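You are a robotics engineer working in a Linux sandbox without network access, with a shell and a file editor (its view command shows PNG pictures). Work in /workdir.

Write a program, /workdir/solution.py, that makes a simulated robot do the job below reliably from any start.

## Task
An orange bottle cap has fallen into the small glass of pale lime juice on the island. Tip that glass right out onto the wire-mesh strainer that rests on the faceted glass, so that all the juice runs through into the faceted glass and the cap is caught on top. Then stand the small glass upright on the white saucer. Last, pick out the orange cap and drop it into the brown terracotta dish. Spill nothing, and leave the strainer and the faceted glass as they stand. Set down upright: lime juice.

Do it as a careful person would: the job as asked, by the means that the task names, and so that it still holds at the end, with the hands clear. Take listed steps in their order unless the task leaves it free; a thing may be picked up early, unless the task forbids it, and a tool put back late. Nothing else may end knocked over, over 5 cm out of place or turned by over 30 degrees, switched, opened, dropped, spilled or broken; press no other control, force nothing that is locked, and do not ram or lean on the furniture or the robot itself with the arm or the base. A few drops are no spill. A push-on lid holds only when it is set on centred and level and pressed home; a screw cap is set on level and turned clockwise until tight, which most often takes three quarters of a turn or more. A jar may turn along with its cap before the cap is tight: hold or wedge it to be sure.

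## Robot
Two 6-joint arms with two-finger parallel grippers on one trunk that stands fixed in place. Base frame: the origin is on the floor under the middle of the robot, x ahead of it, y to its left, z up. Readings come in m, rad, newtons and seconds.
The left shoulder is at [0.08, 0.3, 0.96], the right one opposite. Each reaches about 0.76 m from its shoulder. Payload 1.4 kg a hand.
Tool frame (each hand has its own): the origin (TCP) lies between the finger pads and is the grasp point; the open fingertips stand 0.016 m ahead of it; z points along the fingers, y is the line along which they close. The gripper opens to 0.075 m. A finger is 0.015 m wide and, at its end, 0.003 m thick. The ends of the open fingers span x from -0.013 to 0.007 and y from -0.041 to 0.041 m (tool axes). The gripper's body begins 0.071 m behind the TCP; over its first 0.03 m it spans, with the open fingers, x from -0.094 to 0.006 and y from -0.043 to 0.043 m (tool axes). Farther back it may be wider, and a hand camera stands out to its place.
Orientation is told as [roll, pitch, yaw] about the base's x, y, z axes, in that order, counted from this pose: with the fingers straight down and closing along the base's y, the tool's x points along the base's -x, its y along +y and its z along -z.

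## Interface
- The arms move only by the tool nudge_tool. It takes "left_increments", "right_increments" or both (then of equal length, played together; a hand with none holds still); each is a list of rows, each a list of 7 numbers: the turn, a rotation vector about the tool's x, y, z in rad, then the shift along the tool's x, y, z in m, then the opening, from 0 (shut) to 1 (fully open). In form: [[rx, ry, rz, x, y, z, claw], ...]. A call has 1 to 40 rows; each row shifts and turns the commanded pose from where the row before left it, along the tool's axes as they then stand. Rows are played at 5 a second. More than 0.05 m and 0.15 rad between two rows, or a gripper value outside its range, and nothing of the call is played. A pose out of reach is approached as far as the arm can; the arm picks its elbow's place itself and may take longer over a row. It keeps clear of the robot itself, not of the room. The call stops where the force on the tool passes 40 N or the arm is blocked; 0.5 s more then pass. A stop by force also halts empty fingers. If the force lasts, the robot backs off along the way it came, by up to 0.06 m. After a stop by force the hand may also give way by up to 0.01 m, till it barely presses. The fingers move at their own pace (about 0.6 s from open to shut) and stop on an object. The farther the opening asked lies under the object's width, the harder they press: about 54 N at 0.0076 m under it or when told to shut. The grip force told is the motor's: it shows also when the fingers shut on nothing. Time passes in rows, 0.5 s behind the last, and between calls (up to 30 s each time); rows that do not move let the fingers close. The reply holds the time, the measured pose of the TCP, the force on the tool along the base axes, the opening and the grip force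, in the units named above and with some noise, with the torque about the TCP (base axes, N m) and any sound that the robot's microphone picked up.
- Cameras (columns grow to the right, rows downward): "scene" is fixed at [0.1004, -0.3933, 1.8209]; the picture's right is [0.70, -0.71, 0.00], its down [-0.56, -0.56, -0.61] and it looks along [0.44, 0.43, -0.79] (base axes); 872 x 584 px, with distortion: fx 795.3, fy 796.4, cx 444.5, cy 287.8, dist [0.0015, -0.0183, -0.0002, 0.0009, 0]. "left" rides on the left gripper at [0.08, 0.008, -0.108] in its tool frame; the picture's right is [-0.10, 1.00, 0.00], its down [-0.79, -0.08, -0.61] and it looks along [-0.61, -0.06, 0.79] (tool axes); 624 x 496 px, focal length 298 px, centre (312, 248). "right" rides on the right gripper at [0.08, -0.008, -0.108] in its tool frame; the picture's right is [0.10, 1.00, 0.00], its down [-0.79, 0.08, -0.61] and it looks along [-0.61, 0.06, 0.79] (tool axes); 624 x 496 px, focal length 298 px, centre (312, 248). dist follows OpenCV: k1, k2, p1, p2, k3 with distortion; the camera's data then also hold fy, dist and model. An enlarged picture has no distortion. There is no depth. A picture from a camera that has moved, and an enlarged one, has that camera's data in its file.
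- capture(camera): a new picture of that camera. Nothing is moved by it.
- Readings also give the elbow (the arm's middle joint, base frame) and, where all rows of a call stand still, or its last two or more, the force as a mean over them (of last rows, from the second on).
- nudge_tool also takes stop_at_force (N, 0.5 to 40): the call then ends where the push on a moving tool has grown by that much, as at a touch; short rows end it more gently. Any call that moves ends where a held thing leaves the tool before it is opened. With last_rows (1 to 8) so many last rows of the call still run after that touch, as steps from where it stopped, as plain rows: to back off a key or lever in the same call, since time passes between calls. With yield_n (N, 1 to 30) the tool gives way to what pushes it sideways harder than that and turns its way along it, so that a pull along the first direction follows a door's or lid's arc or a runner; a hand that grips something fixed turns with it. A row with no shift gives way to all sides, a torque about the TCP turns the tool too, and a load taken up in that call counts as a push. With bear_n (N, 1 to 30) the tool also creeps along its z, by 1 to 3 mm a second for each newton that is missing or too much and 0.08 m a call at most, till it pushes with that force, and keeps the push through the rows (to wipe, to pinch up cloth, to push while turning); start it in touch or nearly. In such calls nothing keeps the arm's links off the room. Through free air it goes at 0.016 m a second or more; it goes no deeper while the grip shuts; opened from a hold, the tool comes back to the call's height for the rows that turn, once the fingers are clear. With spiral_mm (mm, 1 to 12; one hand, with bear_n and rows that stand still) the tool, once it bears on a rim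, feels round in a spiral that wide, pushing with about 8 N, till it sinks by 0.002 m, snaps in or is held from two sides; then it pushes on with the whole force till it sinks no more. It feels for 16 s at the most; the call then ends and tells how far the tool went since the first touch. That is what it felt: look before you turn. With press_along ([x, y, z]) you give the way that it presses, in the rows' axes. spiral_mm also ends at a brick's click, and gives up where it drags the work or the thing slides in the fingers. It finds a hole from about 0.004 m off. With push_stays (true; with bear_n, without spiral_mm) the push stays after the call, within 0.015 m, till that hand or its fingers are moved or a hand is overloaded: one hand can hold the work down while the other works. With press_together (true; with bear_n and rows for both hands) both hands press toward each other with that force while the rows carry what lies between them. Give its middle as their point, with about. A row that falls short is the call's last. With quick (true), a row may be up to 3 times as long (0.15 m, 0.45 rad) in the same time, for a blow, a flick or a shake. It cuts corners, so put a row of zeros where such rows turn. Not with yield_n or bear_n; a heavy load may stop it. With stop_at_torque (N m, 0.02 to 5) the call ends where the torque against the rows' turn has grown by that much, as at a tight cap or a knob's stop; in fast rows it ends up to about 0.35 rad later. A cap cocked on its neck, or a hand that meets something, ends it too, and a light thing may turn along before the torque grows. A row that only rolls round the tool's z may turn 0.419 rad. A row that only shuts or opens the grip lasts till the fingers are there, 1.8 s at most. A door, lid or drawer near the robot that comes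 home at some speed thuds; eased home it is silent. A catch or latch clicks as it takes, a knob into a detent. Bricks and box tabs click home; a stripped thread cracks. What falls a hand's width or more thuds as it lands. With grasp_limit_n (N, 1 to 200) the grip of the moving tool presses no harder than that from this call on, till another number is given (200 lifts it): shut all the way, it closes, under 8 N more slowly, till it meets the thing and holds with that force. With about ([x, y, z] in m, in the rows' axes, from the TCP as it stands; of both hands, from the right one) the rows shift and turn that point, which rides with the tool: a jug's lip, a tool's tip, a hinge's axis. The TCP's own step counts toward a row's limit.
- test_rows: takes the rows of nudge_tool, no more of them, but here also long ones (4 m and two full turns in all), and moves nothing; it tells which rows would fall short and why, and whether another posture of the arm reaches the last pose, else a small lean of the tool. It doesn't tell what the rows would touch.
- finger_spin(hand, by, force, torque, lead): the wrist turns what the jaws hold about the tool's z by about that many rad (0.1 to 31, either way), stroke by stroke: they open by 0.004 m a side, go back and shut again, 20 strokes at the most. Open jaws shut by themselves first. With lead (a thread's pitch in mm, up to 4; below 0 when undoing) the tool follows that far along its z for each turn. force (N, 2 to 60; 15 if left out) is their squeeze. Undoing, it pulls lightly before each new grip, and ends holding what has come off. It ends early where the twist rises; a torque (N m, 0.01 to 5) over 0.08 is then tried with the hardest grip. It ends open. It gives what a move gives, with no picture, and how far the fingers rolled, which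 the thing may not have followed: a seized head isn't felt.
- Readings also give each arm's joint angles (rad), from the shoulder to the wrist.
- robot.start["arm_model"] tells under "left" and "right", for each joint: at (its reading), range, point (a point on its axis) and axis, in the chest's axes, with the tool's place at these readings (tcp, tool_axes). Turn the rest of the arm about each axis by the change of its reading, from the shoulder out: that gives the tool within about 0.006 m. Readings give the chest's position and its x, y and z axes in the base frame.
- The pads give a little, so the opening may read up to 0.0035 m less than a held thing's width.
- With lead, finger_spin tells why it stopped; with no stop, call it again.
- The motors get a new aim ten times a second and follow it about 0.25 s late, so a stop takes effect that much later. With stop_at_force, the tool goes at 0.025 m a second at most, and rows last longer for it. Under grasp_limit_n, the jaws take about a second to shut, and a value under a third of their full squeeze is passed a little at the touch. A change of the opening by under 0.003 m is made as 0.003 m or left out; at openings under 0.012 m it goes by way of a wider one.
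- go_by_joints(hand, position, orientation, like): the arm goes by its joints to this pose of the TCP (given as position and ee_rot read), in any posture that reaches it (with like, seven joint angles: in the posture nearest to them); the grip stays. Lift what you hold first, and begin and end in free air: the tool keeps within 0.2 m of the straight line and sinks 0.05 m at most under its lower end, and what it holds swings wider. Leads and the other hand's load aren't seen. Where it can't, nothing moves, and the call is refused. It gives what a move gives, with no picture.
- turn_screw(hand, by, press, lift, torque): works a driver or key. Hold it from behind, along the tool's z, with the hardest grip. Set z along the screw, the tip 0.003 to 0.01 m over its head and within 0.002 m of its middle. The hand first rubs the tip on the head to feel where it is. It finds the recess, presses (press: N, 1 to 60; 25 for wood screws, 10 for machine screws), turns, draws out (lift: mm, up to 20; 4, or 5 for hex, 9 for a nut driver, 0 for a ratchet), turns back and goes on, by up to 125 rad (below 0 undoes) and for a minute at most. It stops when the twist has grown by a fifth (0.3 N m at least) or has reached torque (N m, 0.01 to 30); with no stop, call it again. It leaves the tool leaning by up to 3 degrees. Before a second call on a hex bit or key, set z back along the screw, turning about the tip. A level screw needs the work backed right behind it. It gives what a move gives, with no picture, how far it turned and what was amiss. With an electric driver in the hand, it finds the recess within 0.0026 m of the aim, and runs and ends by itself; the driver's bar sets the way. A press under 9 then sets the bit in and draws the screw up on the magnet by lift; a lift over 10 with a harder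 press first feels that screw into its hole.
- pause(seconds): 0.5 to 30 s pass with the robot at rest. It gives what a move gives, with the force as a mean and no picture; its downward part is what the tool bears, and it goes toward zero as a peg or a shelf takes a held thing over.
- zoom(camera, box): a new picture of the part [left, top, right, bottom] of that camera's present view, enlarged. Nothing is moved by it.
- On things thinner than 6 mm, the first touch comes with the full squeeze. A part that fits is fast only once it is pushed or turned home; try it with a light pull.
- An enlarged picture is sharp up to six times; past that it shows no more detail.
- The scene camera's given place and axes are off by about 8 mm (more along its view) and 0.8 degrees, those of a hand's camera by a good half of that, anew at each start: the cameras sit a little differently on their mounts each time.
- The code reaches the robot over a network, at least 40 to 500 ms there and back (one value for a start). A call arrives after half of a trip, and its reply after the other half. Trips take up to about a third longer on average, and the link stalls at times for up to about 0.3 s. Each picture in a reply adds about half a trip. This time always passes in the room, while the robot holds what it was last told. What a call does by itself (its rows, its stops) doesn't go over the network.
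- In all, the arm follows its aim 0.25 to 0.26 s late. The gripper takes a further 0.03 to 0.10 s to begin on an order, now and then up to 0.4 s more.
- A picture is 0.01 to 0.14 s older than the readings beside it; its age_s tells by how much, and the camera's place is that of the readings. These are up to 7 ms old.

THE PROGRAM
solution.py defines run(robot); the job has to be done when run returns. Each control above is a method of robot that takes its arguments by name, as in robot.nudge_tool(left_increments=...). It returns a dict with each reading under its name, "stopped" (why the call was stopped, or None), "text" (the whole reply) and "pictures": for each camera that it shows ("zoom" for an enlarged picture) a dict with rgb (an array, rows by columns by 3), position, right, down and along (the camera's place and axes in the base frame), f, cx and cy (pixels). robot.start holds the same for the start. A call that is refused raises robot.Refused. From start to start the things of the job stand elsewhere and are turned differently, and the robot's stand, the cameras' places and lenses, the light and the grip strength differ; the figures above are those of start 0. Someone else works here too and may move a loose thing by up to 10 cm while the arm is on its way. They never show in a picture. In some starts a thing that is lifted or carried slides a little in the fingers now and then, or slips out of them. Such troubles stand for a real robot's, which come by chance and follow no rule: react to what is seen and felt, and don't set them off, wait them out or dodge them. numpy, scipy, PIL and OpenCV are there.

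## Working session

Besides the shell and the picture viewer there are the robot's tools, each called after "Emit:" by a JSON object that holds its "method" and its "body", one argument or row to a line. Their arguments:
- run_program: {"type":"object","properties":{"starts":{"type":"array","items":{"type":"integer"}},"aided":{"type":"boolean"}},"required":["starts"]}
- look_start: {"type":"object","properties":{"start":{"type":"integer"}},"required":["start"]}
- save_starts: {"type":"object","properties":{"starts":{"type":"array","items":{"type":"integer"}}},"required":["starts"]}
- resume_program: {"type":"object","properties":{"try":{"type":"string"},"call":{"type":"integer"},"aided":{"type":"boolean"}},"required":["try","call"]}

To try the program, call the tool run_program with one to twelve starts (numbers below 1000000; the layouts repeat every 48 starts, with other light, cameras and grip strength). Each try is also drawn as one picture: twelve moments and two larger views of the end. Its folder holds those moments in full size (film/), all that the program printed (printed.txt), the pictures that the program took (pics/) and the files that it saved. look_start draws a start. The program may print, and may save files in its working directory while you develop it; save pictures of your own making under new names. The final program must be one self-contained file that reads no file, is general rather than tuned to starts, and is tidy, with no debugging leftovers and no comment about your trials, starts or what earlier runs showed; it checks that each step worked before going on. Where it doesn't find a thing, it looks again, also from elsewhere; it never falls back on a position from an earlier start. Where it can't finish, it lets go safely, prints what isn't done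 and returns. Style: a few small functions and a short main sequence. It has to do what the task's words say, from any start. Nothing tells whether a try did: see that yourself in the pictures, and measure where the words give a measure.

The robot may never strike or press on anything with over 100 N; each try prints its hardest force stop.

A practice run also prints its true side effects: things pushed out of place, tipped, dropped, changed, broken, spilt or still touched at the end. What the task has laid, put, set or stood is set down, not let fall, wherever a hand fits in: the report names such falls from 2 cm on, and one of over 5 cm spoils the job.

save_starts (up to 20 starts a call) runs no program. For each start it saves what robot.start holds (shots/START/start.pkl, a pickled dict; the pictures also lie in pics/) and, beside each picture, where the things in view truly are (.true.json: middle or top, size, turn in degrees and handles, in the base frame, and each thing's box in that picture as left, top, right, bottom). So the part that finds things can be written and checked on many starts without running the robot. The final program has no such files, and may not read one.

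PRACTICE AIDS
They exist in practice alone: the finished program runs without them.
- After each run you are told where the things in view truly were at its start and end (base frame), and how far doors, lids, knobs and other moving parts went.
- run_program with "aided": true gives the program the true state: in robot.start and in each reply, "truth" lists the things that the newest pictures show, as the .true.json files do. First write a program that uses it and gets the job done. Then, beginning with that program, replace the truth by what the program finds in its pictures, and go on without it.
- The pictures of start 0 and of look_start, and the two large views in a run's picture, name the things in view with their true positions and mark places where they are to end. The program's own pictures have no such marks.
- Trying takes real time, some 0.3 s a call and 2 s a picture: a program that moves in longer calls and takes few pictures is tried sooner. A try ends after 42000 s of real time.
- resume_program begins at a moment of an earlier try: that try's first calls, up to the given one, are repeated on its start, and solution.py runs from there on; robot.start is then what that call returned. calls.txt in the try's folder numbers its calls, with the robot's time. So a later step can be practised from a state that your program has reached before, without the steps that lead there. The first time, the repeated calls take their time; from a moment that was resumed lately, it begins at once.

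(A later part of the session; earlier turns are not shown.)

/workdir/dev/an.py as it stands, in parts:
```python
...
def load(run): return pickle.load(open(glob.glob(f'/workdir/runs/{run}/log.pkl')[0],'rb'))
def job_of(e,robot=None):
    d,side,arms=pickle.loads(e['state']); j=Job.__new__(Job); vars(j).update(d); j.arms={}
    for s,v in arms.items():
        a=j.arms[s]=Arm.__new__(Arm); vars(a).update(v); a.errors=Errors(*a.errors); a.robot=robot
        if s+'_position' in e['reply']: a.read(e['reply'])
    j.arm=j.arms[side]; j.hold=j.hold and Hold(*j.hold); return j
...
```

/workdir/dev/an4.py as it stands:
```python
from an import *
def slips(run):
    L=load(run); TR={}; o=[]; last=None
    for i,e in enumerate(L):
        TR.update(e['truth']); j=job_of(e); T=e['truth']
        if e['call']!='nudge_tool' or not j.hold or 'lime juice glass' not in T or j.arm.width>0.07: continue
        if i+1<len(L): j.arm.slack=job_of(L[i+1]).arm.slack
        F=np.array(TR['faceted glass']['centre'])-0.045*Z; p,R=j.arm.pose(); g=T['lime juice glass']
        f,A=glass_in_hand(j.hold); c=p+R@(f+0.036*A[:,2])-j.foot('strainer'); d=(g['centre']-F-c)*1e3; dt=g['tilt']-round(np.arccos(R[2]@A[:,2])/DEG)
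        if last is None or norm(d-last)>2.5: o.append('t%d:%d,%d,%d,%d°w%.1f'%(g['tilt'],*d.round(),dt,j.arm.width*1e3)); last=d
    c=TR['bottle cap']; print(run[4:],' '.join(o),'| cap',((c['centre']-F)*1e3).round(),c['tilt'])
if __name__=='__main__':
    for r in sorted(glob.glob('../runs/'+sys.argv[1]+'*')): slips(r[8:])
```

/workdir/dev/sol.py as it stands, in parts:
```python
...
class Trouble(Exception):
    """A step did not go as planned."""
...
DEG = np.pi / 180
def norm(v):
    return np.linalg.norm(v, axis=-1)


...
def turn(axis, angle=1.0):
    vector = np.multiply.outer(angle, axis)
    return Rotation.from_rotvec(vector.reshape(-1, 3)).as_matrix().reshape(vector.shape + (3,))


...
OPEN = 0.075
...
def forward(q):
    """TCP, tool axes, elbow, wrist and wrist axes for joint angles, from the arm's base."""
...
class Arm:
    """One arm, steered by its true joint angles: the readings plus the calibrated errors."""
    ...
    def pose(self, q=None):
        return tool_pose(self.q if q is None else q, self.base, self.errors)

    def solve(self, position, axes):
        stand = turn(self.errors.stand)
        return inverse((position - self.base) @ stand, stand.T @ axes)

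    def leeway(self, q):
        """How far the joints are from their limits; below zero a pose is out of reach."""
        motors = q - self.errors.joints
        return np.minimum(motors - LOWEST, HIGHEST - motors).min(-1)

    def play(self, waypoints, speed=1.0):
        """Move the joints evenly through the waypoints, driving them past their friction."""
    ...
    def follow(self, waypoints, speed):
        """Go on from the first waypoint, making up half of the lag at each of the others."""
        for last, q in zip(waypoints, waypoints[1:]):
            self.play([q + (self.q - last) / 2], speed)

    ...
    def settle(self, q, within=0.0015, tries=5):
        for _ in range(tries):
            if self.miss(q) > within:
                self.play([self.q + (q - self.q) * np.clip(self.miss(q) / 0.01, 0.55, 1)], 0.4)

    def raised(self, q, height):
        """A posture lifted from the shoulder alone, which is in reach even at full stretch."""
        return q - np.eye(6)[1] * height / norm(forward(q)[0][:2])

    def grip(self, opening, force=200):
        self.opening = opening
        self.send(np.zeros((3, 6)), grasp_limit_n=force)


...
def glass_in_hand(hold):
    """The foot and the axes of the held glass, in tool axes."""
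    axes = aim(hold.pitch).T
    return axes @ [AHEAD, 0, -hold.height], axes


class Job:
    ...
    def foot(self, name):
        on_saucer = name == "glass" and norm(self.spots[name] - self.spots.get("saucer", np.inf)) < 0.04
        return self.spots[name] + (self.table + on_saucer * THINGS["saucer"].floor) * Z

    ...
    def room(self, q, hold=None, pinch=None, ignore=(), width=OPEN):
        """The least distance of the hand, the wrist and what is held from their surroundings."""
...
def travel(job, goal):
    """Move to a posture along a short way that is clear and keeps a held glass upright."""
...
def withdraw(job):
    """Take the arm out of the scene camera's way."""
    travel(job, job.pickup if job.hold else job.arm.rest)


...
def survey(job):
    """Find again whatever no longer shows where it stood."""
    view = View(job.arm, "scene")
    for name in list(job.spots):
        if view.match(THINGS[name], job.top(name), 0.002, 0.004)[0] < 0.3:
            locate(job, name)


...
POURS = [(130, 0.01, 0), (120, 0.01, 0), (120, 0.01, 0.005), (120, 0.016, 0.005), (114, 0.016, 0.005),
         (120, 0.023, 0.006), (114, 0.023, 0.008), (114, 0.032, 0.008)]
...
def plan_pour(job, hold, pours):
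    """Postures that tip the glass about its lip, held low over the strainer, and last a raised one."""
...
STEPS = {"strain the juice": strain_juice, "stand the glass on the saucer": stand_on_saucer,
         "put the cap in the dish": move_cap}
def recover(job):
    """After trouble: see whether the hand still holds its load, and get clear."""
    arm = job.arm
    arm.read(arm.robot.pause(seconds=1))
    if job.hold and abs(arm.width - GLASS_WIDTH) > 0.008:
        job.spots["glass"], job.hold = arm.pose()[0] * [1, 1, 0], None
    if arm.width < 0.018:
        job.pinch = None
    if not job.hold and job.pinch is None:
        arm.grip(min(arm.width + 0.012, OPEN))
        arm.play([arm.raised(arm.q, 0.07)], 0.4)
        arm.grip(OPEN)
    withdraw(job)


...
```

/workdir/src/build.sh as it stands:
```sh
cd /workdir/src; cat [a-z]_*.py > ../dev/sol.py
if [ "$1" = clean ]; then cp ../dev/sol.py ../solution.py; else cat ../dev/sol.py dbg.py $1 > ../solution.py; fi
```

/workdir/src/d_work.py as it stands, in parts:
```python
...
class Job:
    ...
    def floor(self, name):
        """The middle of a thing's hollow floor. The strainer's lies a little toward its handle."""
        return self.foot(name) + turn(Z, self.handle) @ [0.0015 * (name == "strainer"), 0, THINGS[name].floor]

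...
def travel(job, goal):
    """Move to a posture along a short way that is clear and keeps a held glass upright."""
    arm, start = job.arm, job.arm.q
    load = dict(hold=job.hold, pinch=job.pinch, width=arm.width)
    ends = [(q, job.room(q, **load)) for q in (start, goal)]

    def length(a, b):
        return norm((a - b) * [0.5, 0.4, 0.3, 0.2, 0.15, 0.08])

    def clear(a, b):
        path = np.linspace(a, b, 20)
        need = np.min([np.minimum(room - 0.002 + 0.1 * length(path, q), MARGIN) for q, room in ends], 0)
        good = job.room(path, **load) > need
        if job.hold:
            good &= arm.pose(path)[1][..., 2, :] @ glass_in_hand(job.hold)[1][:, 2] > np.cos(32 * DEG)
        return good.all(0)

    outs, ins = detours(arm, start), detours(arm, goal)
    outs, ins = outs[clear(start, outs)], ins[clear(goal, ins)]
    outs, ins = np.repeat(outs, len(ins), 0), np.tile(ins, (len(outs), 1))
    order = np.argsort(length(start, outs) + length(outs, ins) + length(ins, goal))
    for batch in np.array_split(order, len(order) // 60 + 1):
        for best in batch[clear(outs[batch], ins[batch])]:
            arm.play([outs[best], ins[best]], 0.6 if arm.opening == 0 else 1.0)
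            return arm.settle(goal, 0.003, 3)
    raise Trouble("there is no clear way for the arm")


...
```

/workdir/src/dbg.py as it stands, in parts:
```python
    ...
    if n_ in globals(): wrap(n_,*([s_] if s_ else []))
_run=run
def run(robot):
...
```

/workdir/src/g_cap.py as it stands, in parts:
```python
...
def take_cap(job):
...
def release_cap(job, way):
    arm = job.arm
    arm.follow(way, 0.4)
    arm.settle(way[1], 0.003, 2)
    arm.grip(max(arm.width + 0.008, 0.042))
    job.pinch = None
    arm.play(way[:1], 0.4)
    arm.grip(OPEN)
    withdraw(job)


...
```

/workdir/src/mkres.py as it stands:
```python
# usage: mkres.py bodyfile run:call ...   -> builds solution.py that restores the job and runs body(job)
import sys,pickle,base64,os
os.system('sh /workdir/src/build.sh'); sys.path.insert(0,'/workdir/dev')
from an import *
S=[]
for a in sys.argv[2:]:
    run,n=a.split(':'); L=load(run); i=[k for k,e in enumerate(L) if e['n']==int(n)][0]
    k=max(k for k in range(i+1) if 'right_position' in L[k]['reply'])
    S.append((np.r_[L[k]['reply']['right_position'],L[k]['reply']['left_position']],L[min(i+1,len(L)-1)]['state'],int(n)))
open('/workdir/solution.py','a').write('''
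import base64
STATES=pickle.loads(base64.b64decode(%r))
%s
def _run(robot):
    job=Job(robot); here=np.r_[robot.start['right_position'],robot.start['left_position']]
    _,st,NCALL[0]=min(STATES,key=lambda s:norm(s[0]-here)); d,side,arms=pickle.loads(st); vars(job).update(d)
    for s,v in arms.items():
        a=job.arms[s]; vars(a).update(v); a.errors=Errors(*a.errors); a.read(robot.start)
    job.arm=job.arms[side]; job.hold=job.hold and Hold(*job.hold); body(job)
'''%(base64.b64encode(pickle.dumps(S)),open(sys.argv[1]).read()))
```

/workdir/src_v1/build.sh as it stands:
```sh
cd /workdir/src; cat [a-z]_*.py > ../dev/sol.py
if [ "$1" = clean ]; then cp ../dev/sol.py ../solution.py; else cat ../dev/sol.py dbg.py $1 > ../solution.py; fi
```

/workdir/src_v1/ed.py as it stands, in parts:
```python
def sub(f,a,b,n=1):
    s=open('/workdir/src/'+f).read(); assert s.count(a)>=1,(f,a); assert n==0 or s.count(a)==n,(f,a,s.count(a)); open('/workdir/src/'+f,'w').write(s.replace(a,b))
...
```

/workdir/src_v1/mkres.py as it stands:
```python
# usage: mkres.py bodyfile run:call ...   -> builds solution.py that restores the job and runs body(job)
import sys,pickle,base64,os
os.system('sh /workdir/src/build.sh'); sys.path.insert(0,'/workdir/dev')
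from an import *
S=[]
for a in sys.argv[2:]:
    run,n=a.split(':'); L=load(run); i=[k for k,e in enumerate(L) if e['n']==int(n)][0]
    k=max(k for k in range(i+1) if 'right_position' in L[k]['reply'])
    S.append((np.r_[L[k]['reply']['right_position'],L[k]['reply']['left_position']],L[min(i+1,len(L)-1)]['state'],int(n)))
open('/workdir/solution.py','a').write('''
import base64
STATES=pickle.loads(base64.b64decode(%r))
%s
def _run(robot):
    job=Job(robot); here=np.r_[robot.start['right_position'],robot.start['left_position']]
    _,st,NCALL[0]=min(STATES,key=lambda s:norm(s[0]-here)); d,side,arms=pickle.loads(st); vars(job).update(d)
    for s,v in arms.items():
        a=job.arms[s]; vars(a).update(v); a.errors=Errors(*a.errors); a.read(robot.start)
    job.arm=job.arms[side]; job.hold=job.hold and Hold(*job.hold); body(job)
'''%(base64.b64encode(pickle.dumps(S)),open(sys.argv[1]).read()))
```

View /workdir/runs/018_start9/film.png

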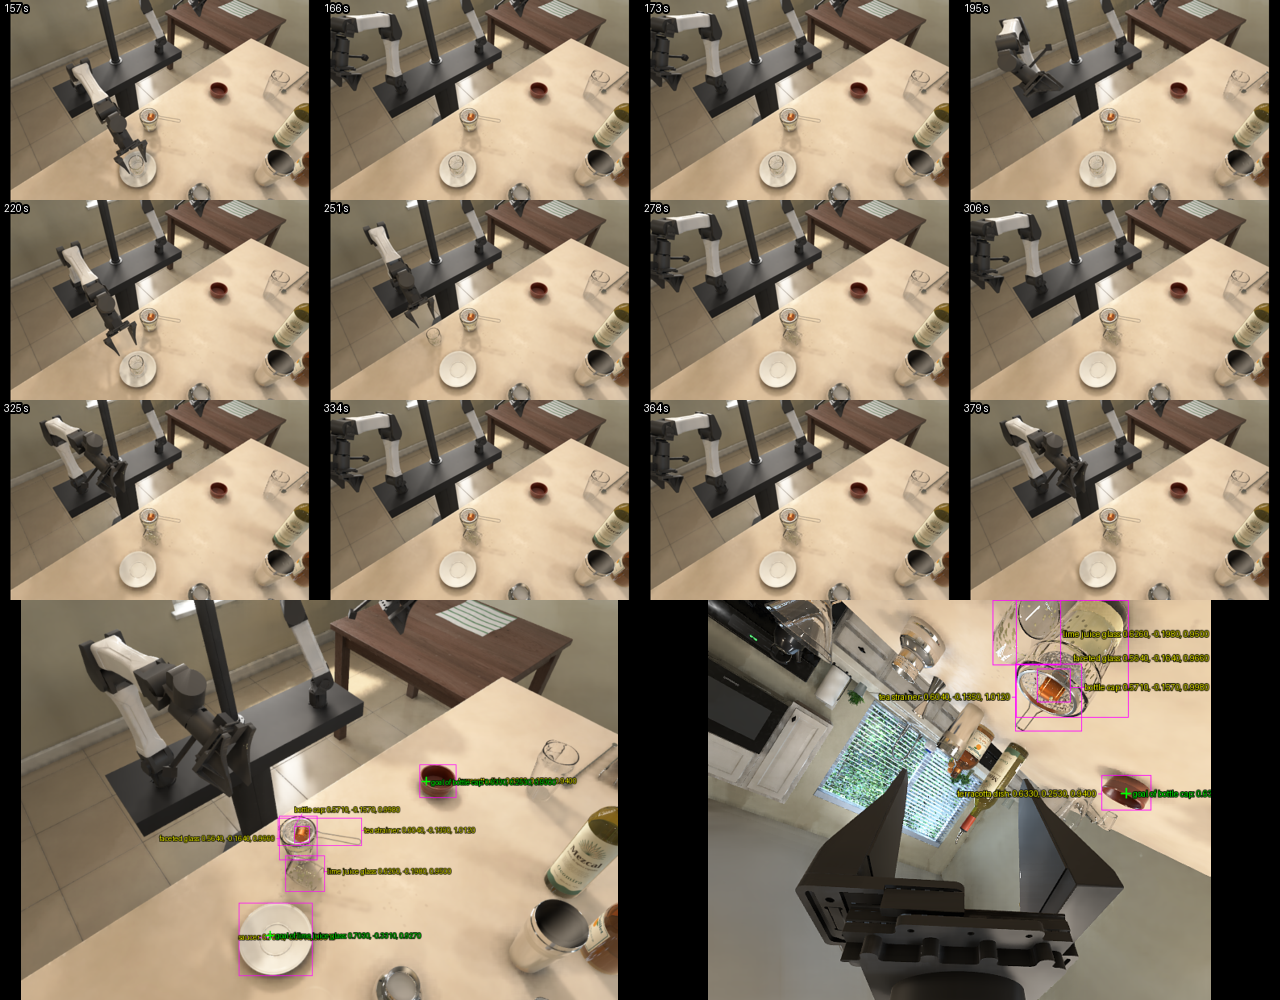

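```bash
cd /workdir/dev; grep force ../runs/011*/printed.txt | cut -c9-; python3 an4.py 017; python3 - <<'E'
from an import *
L=load('018_start9'); e=L[59]; j=job_of(L[58]); p,R=j.arm.pose()
for i,row in enumerate(e['kw']['right_increments']):
    p=p+R@row[3:6]; R=R@turn(np.array(row[:3])); print(i+1,((p-j.foot('strainer'))*1e3).round(),round(np.arccos(R[2]@glass_in_hand(j.hold)[1][:,2])/DEG),round(j.room(j.arm.solve(p,R),j.hold,width=.058)*1e3),end='; ')
print(); print((job_of(e).arm.pose()[0]-j.foot('strainer'))*1e3,[k['reply'].get('right_grip_force') for k in L[55:61]])
E
```

```text
011_start0/printed.txt:force 200
011_start10/printed.txt:force 200
011_start2/printed.txt:force 25
011_start23/printed.txt:force 25
011_start24/printed.txt:force 200
011_start26/printed.txt:force 12
011_start44/printed.txt:force 12
011_start9/printed.txt:force 25
start0 t2:0,-1,-1,0°w58.4 t28:-4,2,0,0°w58.4 t79:-3,0,3,-1°w58.4 t119:-1,-1,4,-1°w58.2 t19:-4,1,0,-2°w58.2 t2:0,0,-1,2°w58.2 t0:-1,-1,3,0°w58.0 | cap [ 6.  0. 77.] 90
start15 t1:2,0,-2,0°w58.0 t20:0,-2,1,0°w57.7 t2:0,0,-1,0°w57.3 | cap [-7.  1. 78.] 90
start2 t3:0,-1,0,0°w58.2 t18:-2,-1,1,-1°w58.2 t100:0,-3,1,0°w58.2 t19:-2,-1,0,-1°w57.6 t2:2,-1,1,1°w57.6 t1:0,0,1,1°w57.6 | cap [ 2. -8. 81.] 137
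start26 t2:-4,1,1,-1°w59.1 t28:-4,-1,2,0°w59.1 t68:-3,1,3,0°w59.1 t100:-2,2,2,0°w59.1 t20:-3,-1,2,0°w59.1 t2:-2,0,0,0°w57.2 t0:-4,2,1,0°w57.2 | cap [ 8.  4. 77.] 90
start33 t2:0,-1,1,0°w58.5 t28:-4,-1,4,0°w58.5 t20:-3,-4,3,0°w57.6 t55:-2,-1,2,0°w57.6 t80:0,-1,0,0°w57.6 t100:-2,2,1,0°w57.6 t20:-2,-3,1,-1°w57.6 t11:-3,-2,-9,-5°w57.5 t5:-1,0,-9,5°w57.5 t2:-1,0,-1,1°w57.5 t0:-1,0,2,0°w57.5 | cap [ 4.  2. 77.] 90
start43 t3:1,2,-2,1°w58.0 t21:3,3,-1,-2°w57.8 t90:1,5,-1,-2°w57.6 t20:1,4,-11,0°w57.3 t1:3,1,-9,0°w57.3 t2:0,1,-1,1°w58.2 | cap [ 2. -5. 77.] 90
start46 t3:0,-2,-1,0°w58.8 t80:-1,0,0,0°w58.8 t0:0,1,2,0°w57.1 | cap [-1. -5. 77.] 90
start5 t2:-3,-1,-1,0°w58.2 t23:-1,2,0,1°w58.2 t17:-1,1,-3,0°w58.2 t1:-3,-2,-1,0°w58.2 t31:-2,1,0,1°w58.2 t40:0,2,-1,1°w58.2 t68:-1,2,-3,0°w58.2 t110:1,0,-6,0°w58.0 t20:-2,2,0,-1°w58.0 t16:-1,-1,-3,-2°w58.0 t1:-3,-1,0,0°w58.0 t0:-4,-3,4,0°w57.8 | cap [ 5. -3. 77.] 90
1 [ -41. -168.   67.] 1 30; 2 [ -42. -167.   80.] 1 33; 3 [ -43. -167.   94.] 1 40; 4 [ -32. -158.   90.] 4 33; 5 [ -24. -147.   96.] 6 33; 6 [ -16. -136.  103.] 9 36; 7 [ -10. -124.  110.] 11 41; 8 [  -4. -111.  117.] 13 38; 9 [  1. -99. 125.] 15 26; 10 [  5. -86. 132.] 17 18; 11 [  8. -73. 141.] 19 22; 12 [ 11. -59. 149.] 20 26; 13 [ 12. -46. 158.] 22 28; 14 [ 12. -33. 167.] 24 33; 15 [ 11. -19. 176.] 25 42; 16 [ 10.  -6. 185.] 27 52; 
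[  9.6 -63.6 168.2] [0.0, 26.1, 25.9, 26.1, 0.0, 39.1]
```

```bash
cd /workdir/dev; python3 an.py 017_start33 38 66 | sed 's/ cap.*//' | awk 'NR<7||NR>14'; echo; python3 an.py 017_start43 43 70 | sed 's/ cap.*//' | awk 'NR<7||NR>8'
```

```text
38 69s take_g/play w58.5 G [-129 -133   51] tilt 2 err [ 0 -1  1] 0
39 70s settle/play w58.5 G [-125 -133   61] tilt 1 err [-1 -1  1] 1
40 76s travel/play w58.5 G [ -6 -49 246] tilt 28 err [-4 -1  4] 0
41 78s settle/play w57.6 G [  3 -52 164] tilt 20 err [-3 -4  3] 0
42 79s settle/play w57.6 G [  3 -51 161] tilt 20 err [-2 -2  4] 0
45 82s follow/play w57.6 G [  3 -57 147] tilt 40 err [-3 -2  3] 0
54 109s attemp/strain w57.6 G [  1 -26 148] tilt 130 err [-2  3  0] 0
55 110s strain/play w57.6 G [ -2 -26 178] tilt 130 err [-2  2 -1] 0
56 118s strain/play w57.6 G [  0 -53 155] tilt 20 err [-2 -3  1] -1
57 124s travel/play w57.5 G [-169 -133   93] tilt 11 err [-3 -2 -9] -5
58 126s settle/play w57.5 G [-122 -133   48] tilt 4 err [-1 -1 -8] 3
59 127s settle/play w57.5 G [-125 -132   53] tilt 5 err [-1  0 -9] 5
63 129s travel/play w57.5 G [-131 -132   51] tilt 5 err [-1  0 -9] 5
64 131s set_do/play w57.5 G [-127 -132   38] tilt 8 err [ 0  0 -9] 5
65 132s settle/play w57.5 G [-127 -132   38] tilt 8 err [ 0  0 -8] 5
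66 133s settle/play w57.5 G [-127 -132   38] tilt 7 err [ 0  0 -8] 5

43 77s take_g/grip w58.7 G [-124 -208   36] tilt 0
44 79s take_g/play w58.0 G [-126 -208   45] tilt 3 err [ 1  2 -2] 1
45 80s settle/play w58.0 G [-123 -207   57] tilt 1 err [ 1  2 -2] 1
46 85s travel/play w57.8 G [-71  10 245] tilt 21 err [ 3  3 -1] -2
47 87s settle/play w57.8 G [-34  35 163] tilt 18 err [ 2  3 -3] -2
50 90s follow/play w57.8 G [-38  43 147] tilt 38 err [ 2  3 -3] -2
53 98s follow/play w57.8 G [-37  42 138] tilt 78 err [ 2  4 -2] -2
54 101s follow/play w57.6 G [-37  41 143] tilt 90 err [ 1  5 -1] -2
55 104s follow/play w57.6 G [-35  39 145] tilt 98 err [ 1  5 -1] -2
56 106s follow/play w57.6 G [-33  36 147] tilt 105 err [1 4 0] -1
57 108s follow/play w57.6 G [-31  33 144] tilt 112 err [ 1  5 -1] -2
58 110s follow/play w57.6 G [-28  30 149] tilt 119 err [1 5 0] -1
59 114s attemp/strain w57.6 G [-28  30 149] tilt 119 err [1 5 0] -1
60 116s strain/play w57.6 G [-28  27 177] tilt 119 err [2 5 0] -1
61 122s strain/play w57.3 G [-35  32 145] tilt 20 err [  1   4 -11] 0
62 127s travel/play w57.3 G [-136 -145   94] tilt 1 err [ 3  1 -9] 0
63 129s settle/play w57.3 G [-120 -207   50] tilt 2 err [  2   2 -10] 2
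67 132s travel/play w57.3 G [-129 -209   50] tilt 2 err [  2   1 -10] 2
68 133s set_do/play w57.3 G [-124 -207   36] tilt 1 err [ 3  2 -8] 0
69 134s settle/play w57.3 G [-125 -207   36] tilt 1 err [ 2  1 -8] -1
70 135s settle/play w57.3 G [-125 -207   36] tilt 1 err [ 2  2 -7] -1
```

```bash
cd /workdir/dev; python3 an4.py 010; python3 an.py 011_start44 | grep err | sed 's/ cap.*//' | sed -n '17,24p'; cd ../src; cat > body2.py <<'E'
def body(job):
    arm=job.arm; pour=plan_pour(job,job.hold,POURS); play=arm.play
    def slow(w,speed=1):
        for q in w:
            for k in np.linspace(arm.q,q,6)[1:]: play([k],speed)
    arm.play=slow
    travel(job,pour[0])
E
python3 mkres.py body2.py 018_start9:59
```

```text
start2 t3:-4,0,0,0°w58.2 t20:-6,-5,4,0°w58.2 t72:-6,-4,7,1°w58.2 t96:-9,-3,8,0°w57.3 t120:-9,-1,8,0°w57.3 t20:-10,-9,4,0°w57.0 t3:-13,-2,-2,2°w56.6 t2:-19,-3,-3,1°w55.4 | cap [-146.  660. -903.] 90
56 126s strain/play w57.8 G [  7 -43 154] tilt 17 err [2 8 2] -4
57 134s travel/play w57.8 G [-145 -117   98] tilt 11 err [ 8 -4  0] -5
58 136s settle/play w57.8 G [-143 -177   59] tilt 5 err [ 8 -4  3] 4
59 137s settle/play w57.8 G [-145 -180   65] tilt 6 err [ 7 -4  3] 5
60 138s settle/play w57.8 G [-146 -178   59] tilt 5 err [ 8 -4  3] 5
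61 140s set_do/play w57.8 G [-143 -176   39] tilt 6 err [ 8 -4  3] 6
62 141s settle/play w57.8 G [-144 -178   38] tilt 6 err [ 8 -4  3] 6
63 143s set_do/grip w74.9 G [-141 -179   36] tilt 0 err [11 -4  1] 0
```

Emit:
{"method": "resume_program", "body": {
  "try": "018_start9",
  "call": 143,
  "aided": true
}}

```text
start 9: the program ran to its end; ended at 263 s after 1 calls; force stops 0; side effects: lime glass is still touched; picture: runs/019_start9/film.png
truly, at the start (base frame, m): lime juice glass middle [0.532, -0.257, 0.957], turned -90.0 degrees; faceted glass middle [0.564, -0.164, 0.966], turned -82.0 degrees; salt saucer top [0.702, -0.33, 0.927], turned 92.0 degrees; bottle cap middle [0.532, -0.257, 0.938], turned -90.0 degrees; terracotta dish middle [0.633, 0.253, 0.94], turned 30.0 degrees; tea strainer middle [0.603, -0.134, 1.012], turned -143.0 degrees; saucer middle [0.702, -0.33, 0.931], turned 92.0 degrees; right middle island unit door middle [0.5, -0.201, 0.513], turned to 0.0 degrees (shut 0.0, open 108.0)
truly, at the end (base frame, m): lime juice glass middle [0.529, -0.332, 1.003], turned -108.0 degrees; faceted glass middle [0.564, -0.164, 0.966], turned -82.0 degrees; salt saucer top [0.702, -0.33, 0.927], turned 92.0 degrees; bottle cap middle [0.571, -0.157, 0.998], turned -140.0 degrees; terracotta dish middle [0.633, 0.253, 0.94], turned 30.0 degrees; tea strainer middle [0.604, -0.135, 1.012], turned -142.0 degrees; saucer middle [0.702, -0.33, 0.931], turned 92.0 degrees; martini glass middle [0.945, -0.396, 1.003], turned 70.0 degrees; shaker cap middle [0.939, -0.222, 1.006], turned -90.0 degrees; shaker strainer top middle [0.939, -0.222, 0.958], turned -90.0 degrees; lime half middle [0.874, -0.61, 0.951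], turned -90.0 degrees
truly, parts that move: right middle island unit door turns from 0 (shut) to 108 (open) degrees: 0 at the start, 0 to 0 on the way, 0 at the end
CRASH AttributeError: Can't get local object 'body.<locals>.slow'
```

```bash
cd /workdir/dev; sed -n '141,145p' ../runs/018_start9/calls.txt; python3 an.py 019_start9 | sed 's/ cap.*//' | head -14
```

```text
141 259.1 s nudge_tool
142 260.7 s nudge_tool
143 261.6 s nudge_tool
144 265.9 s nudge_tool
145 267.6 s pause
```

```bash
cd /workdir/src; cat > body2.py <<'E'
def body(job):
    arm=job.arm; pour=plan_pour(job,job.hold,POURS); play=Arm.play
    def slow(s,w,speed=1):
        for q in w:
            for k in np.linspace(arm.q,q,6)[1:]: play(s,[k],speed)
    Arm.play=slow
    travel(job,pour[0]); Arm.play=play
    for i in range(4): withdraw(job); travel(job,pour[0])
E
python3 mkres.py body2.py 018_start9:59
```

```text
(no output)
```

Emit:
{"method": "resume_program", "body": {
  "try": "018_start9",
  "call": 143,
  "aided": true
}}

```text
start 9: the program ran to its end; ended at 329 s after 32 calls; force stops 0; side effects: lime glass is still touched; picture: runs/020_start9/film.png
truly, at the start (base frame, m): lime juice glass middle [0.532, -0.257, 0.957], turned -90.0 degrees; faceted glass middle [0.564, -0.164, 0.966], turned -82.0 degrees; salt saucer top [0.702, -0.33, 0.927], turned 92.0 degrees; bottle cap middle [0.532, -0.257, 0.938], turned -90.0 degrees; terracotta dish middle [0.633, 0.253, 0.94], turned 30.0 degrees; tea strainer middle [0.603, -0.134, 1.012], turned -143.0 degrees; saucer middle [0.702, -0.33, 0.931], turned 92.0 degrees; right middle island unit door middle [0.5, -0.201, 0.513], turned to 0.0 degrees (shut 0.0, open 108.0)
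truly, at the end (base frame, m): lime juice glass middle [0.547, -0.114, 1.068], turned -134.0 degrees; faceted glass middle [0.564, -0.164, 0.966], turned -82.0 degrees; salt saucer top [0.702, -0.33, 0.927], turned 92.0 degrees; bottle cap middle [0.571, -0.157, 0.998], turned -140.0 degrees; terracotta dish middle [0.633, 0.253, 0.94], turned 30.0 degrees; tea strainer middle [0.604, -0.135, 1.012], turned -142.0 degrees; saucer middle [0.702, -0.33, 0.931], turned 92.0 degrees; shaker cap middle [0.939, -0.222, 1.006], turned -90.0 degrees; shaker strainer top middle [0.939, -0.222, 0.958], turned -90.0 degrees
truly, parts that move: right middle island unit door turns from 0 (shut) to 108 (open) degrees: 0 at the start, 0 to 0 on the way, 0 at the end
```

```bash
cd /workdir/dev; python3 an.py 020_start9 | sed 's/ cap.*//' | awk 'NR<16||NR>24'
```

```text
60 263s slow/play w57.8 G [ -37 -168   80] tilt 1 err [ 1  0 -2] -1
61 264s slow/play w57.8 G [ -33 -168   75] tilt 1 err [ 1  0 -1] 1
62 264s slow/play w57.8 G [ -37 -168   80] tilt 1 err [ 1  0 -2] 1
63 265s slow/play w57.8 G [ -35 -168   91] tilt 1 err [ 1  0 -2] 1
64 266s slow/play w57.8 G [ -36 -168   96] tilt 1 err [ 2  0 -3] 1
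65 268s slow/play w57.8 G [ -14 -143  111] tilt 7 err [ 1  0 -2] 1
66 269s slow/play w57.8 G [   3 -109  133] tilt 13 err [ 1  0 -1] 0
67 270s slow/play w57.4 G [ 13 -73 145] tilt 18 err [ 1  2 -7] 0
68 271s slow/play w57.4 G [ 16 -39 169] tilt 24 err [ 1  2 -7] 1
69 273s slow/play w57.4 G [ 14  -4 193] tilt 28 err [ 0  3 -7] 0
70 274s slow/play w57.4 G [  9   7 183] tilt 26 err [ 1  2 -7] 0
71 275s slow/play w57.4 G [  5  19 175] tilt 25 err [ 0  3 -6] 1
72 276s slow/play w57.4 G [ -2  29 167] tilt 23 err [ 1  2 -7] 0
73 277s slow/play w57.4 G [-10  38 159] tilt 22 err [ 0  3 -7] 1
74 278s slow/play w57.4 G [-18  47 151] tilt 20 err [ 0  2 -7] 0
84 309s settle/play w57.4 G [ -35 -168   49] tilt 8 err [  0   1 -10] 8
85 313s travel/play w57.1 G [  8  -3 187] tilt 26 err [  1   6 -13] -1
86 315s settle/play w57.1 G [-17  50 147] tilt 13 err [ -1   4 -13] -7
87 316s settle/play w57.1 G [-20  49 145] tilt 13 err [ -1   4 -13] -7
88 321s travel/play w57.1 G [ -36 -166   84] tilt 10 err [  0   1 -16] 9
89 322s settle/play w57.1 G [ -35 -168   44] tilt 10 err [  1   0 -15] 10
90 326s travel/play w57.1 G [ 11  -3 188] tilt 26 err [  2   6 -13] -1
91 329s settle/play w57.1 G [-17  50 147] tilt 13 err [ -1   5 -13] -7
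```

```bash
cd /workdir/src; python3 - <<'E'
from ed import *
sub('d_work.py','''    order = np.argsort(length(start, outs) + length(outs, ins) + length(ins, goal))
''','''    order = np.argsort(sum(length(a, b) + norm(forward(a)[0] - forward(b)[0])
                           for a, b in ((start, outs), (outs, ins), (ins, goal))))
''')
sub('g_cap.py','''    arm.follow(way, 0.4)
''','''    if arm.width < 0.018:
        raise Trouble("the cap is no longer in the fingers")
    arm.follow(way, 0.4)
''')
sub('dbg.py','_run=run','for k_,f_ in STEPS.items(): STEPS[k_]=globals()[f_.__name__]\n_run=run')
E
cat > loop.py <<'E'
_mc=move_cap; LEFT=[3]
def practice(job):
    global choose_arm
    rng=np.random.default_rng(NCALL[0])
    while LEFT[0]>0:
        LEFT[0]-=1; take_cap(job); choose_arm=lambda *a:0; arm=job.arm
        q=arm.q+[0,0,0,0,rng.uniform(-.7,.7),0]; p,R=arm.pose(q); t=job.floor('strainer')+[*rng.normal(size=2)*0.003,0.052]-R@job.pinch
        for k in range(8):
            q=arm.solve(t,turn(R[:,1],-0.06*k)@R)
            if arm.leeway(q)>0 and job.room(q)>0.005: arm.play([q],.4); arm.settle(q,.002,3); break
        else: arm.play([arm.raised(arm.q,-0.025)],.3)
        arm.grip(OPEN); job.pinch=None; withdraw(job); survey(job)
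    _mc(job)
STEPS["put the cap in the dish"]=practice
E
sh build.sh loop.py
```

```text
(no output)
```

Emit:
{"method": "run_program", "body": {
  "starts": [1,12,20,28,29,36,39,44],
  "aided": true
}}

```text
start 1: the program ran to its end; ended at 441 s after 226 calls; force stops 0; side effects: none; picture: runs/021_start1/film.png
truly, at the start (base frame, m): lime juice glass middle [0.538, -0.262, 0.95], turned -90.0 degrees; faceted glass middle [0.601, -0.04, 0.959], turned -68.0 degrees; salt saucer top [0.717, -0.362, 0.92], turned -86.0 degrees; terracotta dish middle [0.645, 0.131, 0.934], turned -96.0 degrees; top left island unit drawer middle [0.712, 0.517, 0.777], slid to 0.0 (shut 0.0, open 0.475); tea strainer middle [0.631, -0.002, 1.005], turned -128.0 degrees; saucer middle [0.717, -0.362, 0.924], turned -86.0 degrees; right middle island unit door middle [0.507, -0.205, 0.506], turned to 0.0 degrees (shut 0.0, open 108.0)
truly, at the end (base frame, m): lime juice glass middle [0.717, -0.362, 0.956], turned -101.0 degrees; faceted glass middle [0.601, -0.04, 0.959], turned -68.0 degrees; salt saucer top [0.717, -0.362, 0.92], turned -86.0 degrees; bottle cap middle [0.629, 0.117, 0.936], turned -54.0 degrees; terracotta dish middle [0.645, 0.131, 0.934], turned -96.0 degrees
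truly, parts that move: top left island unit drawer slides from 0 (shut) to 475 (open) mm: 0 at the start, 0 to 0 on the way, 0 at the end; right middle island unit door turns from 0 (shut) to 108 (open) degrees: 0 at the start, 0 to 0 on the way, 0 at the end; right island unit drawer slides from 0 (shut) to 475 (open) mm: 0 at the start, 0 to 0 on the way, 0 at the end

start 12: the program ran to its end; ended at 423 s after 268 calls; force stops 0; side effects: fine strainer was pushed out of place; picture: runs/021_start12/film.png
truly, at the start (base frame, m): lime juice glass middle [0.437, -0.125, 0.954], turned -96.0 degrees; faceted glass middle [0.447, 0.203, 0.963], turned 16.0 degrees; salt saucer top [0.626, -0.055, 0.924], turned -115.0 degrees; bottle cap middle [0.437, -0.125, 0.936], turned -96.0 degrees; terracotta dish middle [0.6, 0.169, 0.937], turned -67.0 degrees; tea strainer middle [0.412, 0.237, 1.009], turned -44.0 degrees; right island unit drawer middle [0.563, -0.521, 0.781], slid to 0.0 (shut 0.0, open 0.475)
truly, at the end (base frame, m): lime juice glass middle [0.622, -0.052, 0.96], turned -93.0 degrees; faceted glass middle [0.439, 0.203, 0.963], turned 16.0 degrees; salt saucer top [0.626, -0.055, 0.924], turned -115.0 degrees; bottle cap middle [0.595, 0.175, 0.936], turned 114.0 degrees; terracotta dish middle [0.6, 0.169, 0.937], turned -67.0 degrees; tea strainer middle [0.435, 0.245, 1.009], turned -80.0 degrees
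truly, parts that move: right island unit drawer slides from 0 (shut) to 475 (open) mm: 0 at the start, 0 to 0 on the way, 0 at the end; right middle island unit door turns from 0 (shut) to 108 (open) degrees: 0 at the start, 0 to 0 on the way, 0 at the end
Trouble: stopped in row 1 (left hand): the held thing left the tool; the commanded pose is now the measured one.

start 20: the program ran to its end; ended at 384 s after 225 calls; force stops 0; side effects: none; picture: runs/021_start20/film.png
truly, at the start (base frame, m): lime juice glass middle [0.521, -0.304, 0.958], turned -92.0 degrees; faceted glass middle [0.578, -0.166, 0.967], turned -12.0 degrees; salt saucer top [0.682, -0.388, 0.928], turned 36.0 degrees; bottle cap middle [0.521, -0.304, 0.94], turned -92.0 degrees; terracotta dish middle [0.656, 0.04, 0.942], turned -84.0 degrees; tea strainer middle [0.563, -0.12, 1.013], turned -72.0 degrees; saucer middle [0.682, -0.388, 0.932], turned 36.0 degrees; right middle island unit door middle [0.491, -0.247, 0.514], turned to 0.0 degrees (shut 0.0, open 108.0)
truly, at the end (base frame, m): lime juice glass middle [0.686, -0.389, 0.964], turned -111.0 degrees; faceted glass middle [0.578, -0.166, 0.967], turned -12.0 degrees; bottle cap middle [0.665, 0.045, 0.94], turned -29.0 degrees; terracotta dish middle [0.656, 0.04, 0.942], turned -84.0 degrees
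truly, parts that move: right middle island unit door turns from 0 (shut) to 108 (open) degrees: 0 at the start, 0 to 0 on the way, 0 at the end

start 28: the program ran to its end; ended at 563 s after 341 calls; force stops 0; side effects: spilled 9 ml or g; liqueur/cap is still touched; something was spilt; picture: runs/021_start28/film.png
truly, at the start (base frame, m): lime juice glass middle [0.567, -0.148, 0.959], turned -87.0 degrees; faceted glass middle [0.663, 0.021, 0.968], turned 28.0 degrees; salt saucer top [0.7, -0.274, 0.929], turned 0.0 degrees; terracotta dish middle [0.58, 0.177, 0.942], turned -142.0 degrees; saucer middle [0.7, -0.274, 0.933], turned 0.0 degrees; right island unit drawer middle [0.754, -0.519, 0.786], slid to 0.0 (shut 0.0, open 0.475); tea strainer middle [0.622, 0.047, 1.014], turned -32.0 degrees; left middle island unit door middle [0.518, 0.194, 0.515], turned to 0.0 degrees (shut 0.0, open 108.0); right middle island unit door middle [0.533, -0.094, 0.515], turned to 0.0 degrees (shut 0.0, open 108.0)
truly, at the end (base frame, m): lime juice glass middle [0.701, -0.273, 0.965], turned -102.0 degrees; faceted glass middle [0.663, 0.021, 0.968], turned 28.0 degrees; salt saucer top [0.7, -0.274, 0.929], turned 0.0 degrees; bottle cap middle [0.651, 0.013, 1.046], turned -165.0 degrees; terracotta dish middle [0.58, 0.177, 0.942], turned -142.0 degrees; tea strainer middle [0.62, 0.041, 1.014], turned -31.0 degrees; saucer middle [0.7, -0.274, 0.933], turned 0.0 degrees; shaker cap middle [0.972, -0.095, 1.008], turned -87.0 degrees; shaker strainer top middle [0.972, -0.094, 0.96], turned -87.0 degrees
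truly, parts that move: right island unit drawer slides from 0 (shut) to 475 (open) mm: 0 at the start, 0 to 0 on the way, 0 at the end; left middle island unit door turns from 0 (shut) to 108 (open) degrees: 0 at the start, 0 to 0 on the way, 0 at the end; right middle island unit door turns from 0 (shut) to 108 (open) degrees: 0 at the start, 0 to 0 on the way, 0 at the end
Trouble: stopped in row 4 (right hand): the held thing left the tool; the commanded pose is now the measured one.
Trouble: stopped in row 9 (right hand): the held thing left the tool; the commanded pose is now the measured one.
Trouble: the fingers missed the cap.
Trouble: the fingers missed the cap.
Trouble: the fingers missed the cap.
Trouble: the fingers missed the cap.
Trouble: the fingers missed the cap.
Not done: put the cap in the dish.

start 29: the program ran to its end; ended at 457 s after 254 calls; force stops 0; side effects: none; picture: runs/021_start29/film.png
truly, at the start (base frame, m): lime juice glass middle [0.543, -0.256, 0.951], turned -96.0 degrees; faceted glass middle [0.558, 0.092, 0.96], turned -96.0 degrees; salt saucer top [0.711, -0.242, 0.921], turned 40.0 degrees; bottle cap middle [0.543, -0.256, 0.934], turned -96.0 degrees; terracotta dish middle [0.723, 0.165, 0.935], turned 136.0 degrees; tea strainer middle [0.602, 0.111, 1.007], turned -156.0 degrees; saucer middle [0.711, -0.242, 0.925], turned 40.0 degrees; right middle island unit door middle [0.518, -0.197, 0.508], turned to 0.0 degrees (shut 0.0, open 108.0)
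truly, at the end (base frame, m): lime juice glass middle [0.71, -0.242, 0.957], turned -97.0 degrees; faceted glass middle [0.558, 0.092, 0.96], turned -96.0 degrees; salt saucer top [0.711, -0.242, 0.921], turned 40.0 degrees; bottle cap middle [0.722, 0.164, 0.937], turned -44.0 degrees; terracotta dish middle [0.723, 0.165, 0.935], turned 136.0 degrees
truly, parts that move: right middle island unit door turns from 0 (shut) to 108 (open) degrees: 0 at the start, 0 to 0 on the way, 0 at the end; top left island unit drawer slides from 0 (shut) to 475 (open) mm: 0 at the start, 0 to 0 on the way, 0 at the end
Trouble: stopped in row 1 (left hand): the held thing left the tool; the commanded pose is now the measured one.
Trouble: stopped in row 5 (left hand): the held thing left the tool; the commanded pose is now the measured one.

start 36: the program ran to its end; ended at 378 s after 223 calls; force stops 1, the hardest at 40 N; side effects: spilled 5 ml or g; something was spilt; picture: runs/021_start36/film.png
truly, at the start (base frame, m): lime juice glass middle [0.441, -0.3, 0.965], turned -96.0 degrees; faceted glass middle [0.45, -0.129, 0.974], turned 40.0 degrees; salt saucer top [0.627, -0.266, 0.936], turned -84.0 degrees; bottle cap middle [0.441, -0.3, 0.947], turned -96.0 degrees; terracotta dish middle [0.545, 0.025, 0.949], turned 58.0 degrees; tea strainer middle [0.404, -0.112, 1.021], turned -20.0 degrees; saucer middle [0.627, -0.266, 0.939], turned -84.0 degrees
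truly, at the end (base frame, m): lime juice glass middle [0.627, -0.264, 0.972], turned -99.0 degrees; faceted glass middle [0.45, -0.129, 0.974], turned 40.0 degrees; salt saucer top [0.627, -0.266, 0.936], turned -84.0 degrees; bottle cap middle [0.55, 0.027, 0.947], turned -139.0 degrees; terracotta dish middle [0.545, 0.025, 0.949], turned 58.0 degrees
truly, parts that move: right middle island unit door turns from 0 (shut) to 108 (open) degrees: 0 at the start, 0 to 0 on the way, 0 at the end; right island unit drawer slides from 0 (shut) to 475 (open) mm: 0 at the start, 0 to 0 on the way, 0 at the end
Trouble: stopped in row 3 (right hand): the force on the tool passed its limit at 40 N (the readings are from after the stop); the commanded pose is now the measured one.
Trouble: stopped in row 4 (right hand): the held thing left the tool; the commanded pose is now the measured one.

start 39: the program ran to its end; ended at 403 s after 232 calls; force stops 0; side effects: none; picture: runs/021_start39/film.png
truly, at the start (base frame, m): lime juice glass middle [0.546, -0.235, 0.95], turned -87.0 degrees; faceted glass middle [0.631, -0.018, 0.959], turned 155.0 degrees; salt saucer top [0.729, -0.244, 0.92], turned -2.0 degrees; bottle cap middle [0.546, -0.235, 0.931], turned -87.0 degrees; terracotta dish middle [0.581, 0.218, 0.933], turned -160.0 degrees; saucer middle [0.729, -0.244, 0.924], turned -2.0 degrees; tea strainer middle [0.635, -0.066, 1.005], turned 95.0 degrees; right middle island unit door middle [0.512, -0.181, 0.506], turned to 0.0 degrees (shut 0.0, open 108.0)
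truly, at the end (base frame, m): lime juice glass middle [0.738, -0.246, 0.956], turned -91.0 degrees; faceted glass middle [0.631, -0.018, 0.959], turned 155.0 degrees; salt saucer top [0.729, -0.244, 0.92], turned -2.0 degrees; bottle cap middle [0.588, 0.212, 0.936], turned 111.0 degrees; terracotta dish middle [0.581, 0.218, 0.933], turned -160.0 degrees
truly, parts that move: right middle island unit door turns from 0 (shut) to 108 (open) degrees: 0 at the start, 0 to 0 on the way, 0 at the end; top left island unit drawer slides from 0 (shut) to 475 (open) mm: 0 at the start, 0 to 0 on the way, 0 at the end
Trouble: the fingers missed the cap.

start 44: the program ran to its end; ended at 300 s after 170 calls; force stops 0; side effects: lime glass tipped; picture: runs/021_start44/film.png
truly, at the start (base frame, m): lime juice glass middle [0.44, -0.337, 0.953], turned -128.0 degrees; faceted glass middle [0.588, -0.159, 0.962], turned -164.0 degrees; salt saucer top [0.493, -0.538, 0.923], turned -100.0 degrees; bottle cap middle [0.439, -0.337, 0.935], turned -128.0 degrees; terracotta dish middle [0.749, 0.053, 0.937], turned 40.0 degrees; saucer middle [0.493, -0.538, 0.927], turned -100.0 degrees; right island unit drawer middle [0.336, -0.739, 0.78], slid to 0.0 (shut 0.0, open 0.475); lime half middle [0.487, -0.826, 0.948], turned -128.0 degrees
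truly, at the end (base frame, m): lime juice glass middle [0.536, -0.391, 0.947], turned 79.0 degrees; faceted glass middle [0.588, -0.159, 0.962], turned -164.0 degrees; salt saucer top [0.493, -0.538, 0.923], turned -100.0 degrees; bottle cap middle [0.587, -0.168, 0.994], turned -113.0 degrees; terracotta dish middle [0.749, 0.053, 0.937], turned 40.0 degrees; saucer middle [0.493, -0.538, 0.927], turned -100.0 degrees; martini glass middle [0.676, -0.703, 1.0], turned 32.0 degrees; lime half middle [0.487, -0.826, 0.948], turned -128.0 degrees; lime half middle [0.44, -0.862, 0.948], turned -48.0 degrees; shaker strainer top middle [0.78, -0.563, 0.954], turned -128.0 degrees; shaker cap middle [0.78, -0.563, 1.003], turned -128.0 degrees; lime half middle [0.493, -0.907, 0.948], turned -88.0 degrees; cutting board middle [0.608, -0.877, 0.925], turned -127.0 degrees; martini glass middle [0.77, -0.771, 1.0], turned -148.0 degrees; tea strainer middle [0.624, -0.194, 1.009], turned 136.0 degrees; lime wheel middle [0.544, -0.948, 0.935], turned -128.0 degrees
truly, parts that move: right island unit drawer slides from 0 (shut) to 475 (open) mm: 0 at the start, 0 to 0 on the way, 0 at the end; right middle island unit door turns from 0 (shut) to 108 (open) degrees: 0 at the start, 0 to 0 on the way, 0 at the end
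Trouble: stopped in row 6 (right hand): the held thing left the tool; the commanded pose is now the measured one.
Trouble: stopped in row 9 (right hand): the held thing left the tool; the commanded pose is now the measured one.
Trouble: the fingers missed the glass.
Trouble: the fingers missed the glass.
Trouble: the fingers missed the glass.
Not done: stand the glass on the saucer; put the cap in the dish.
```

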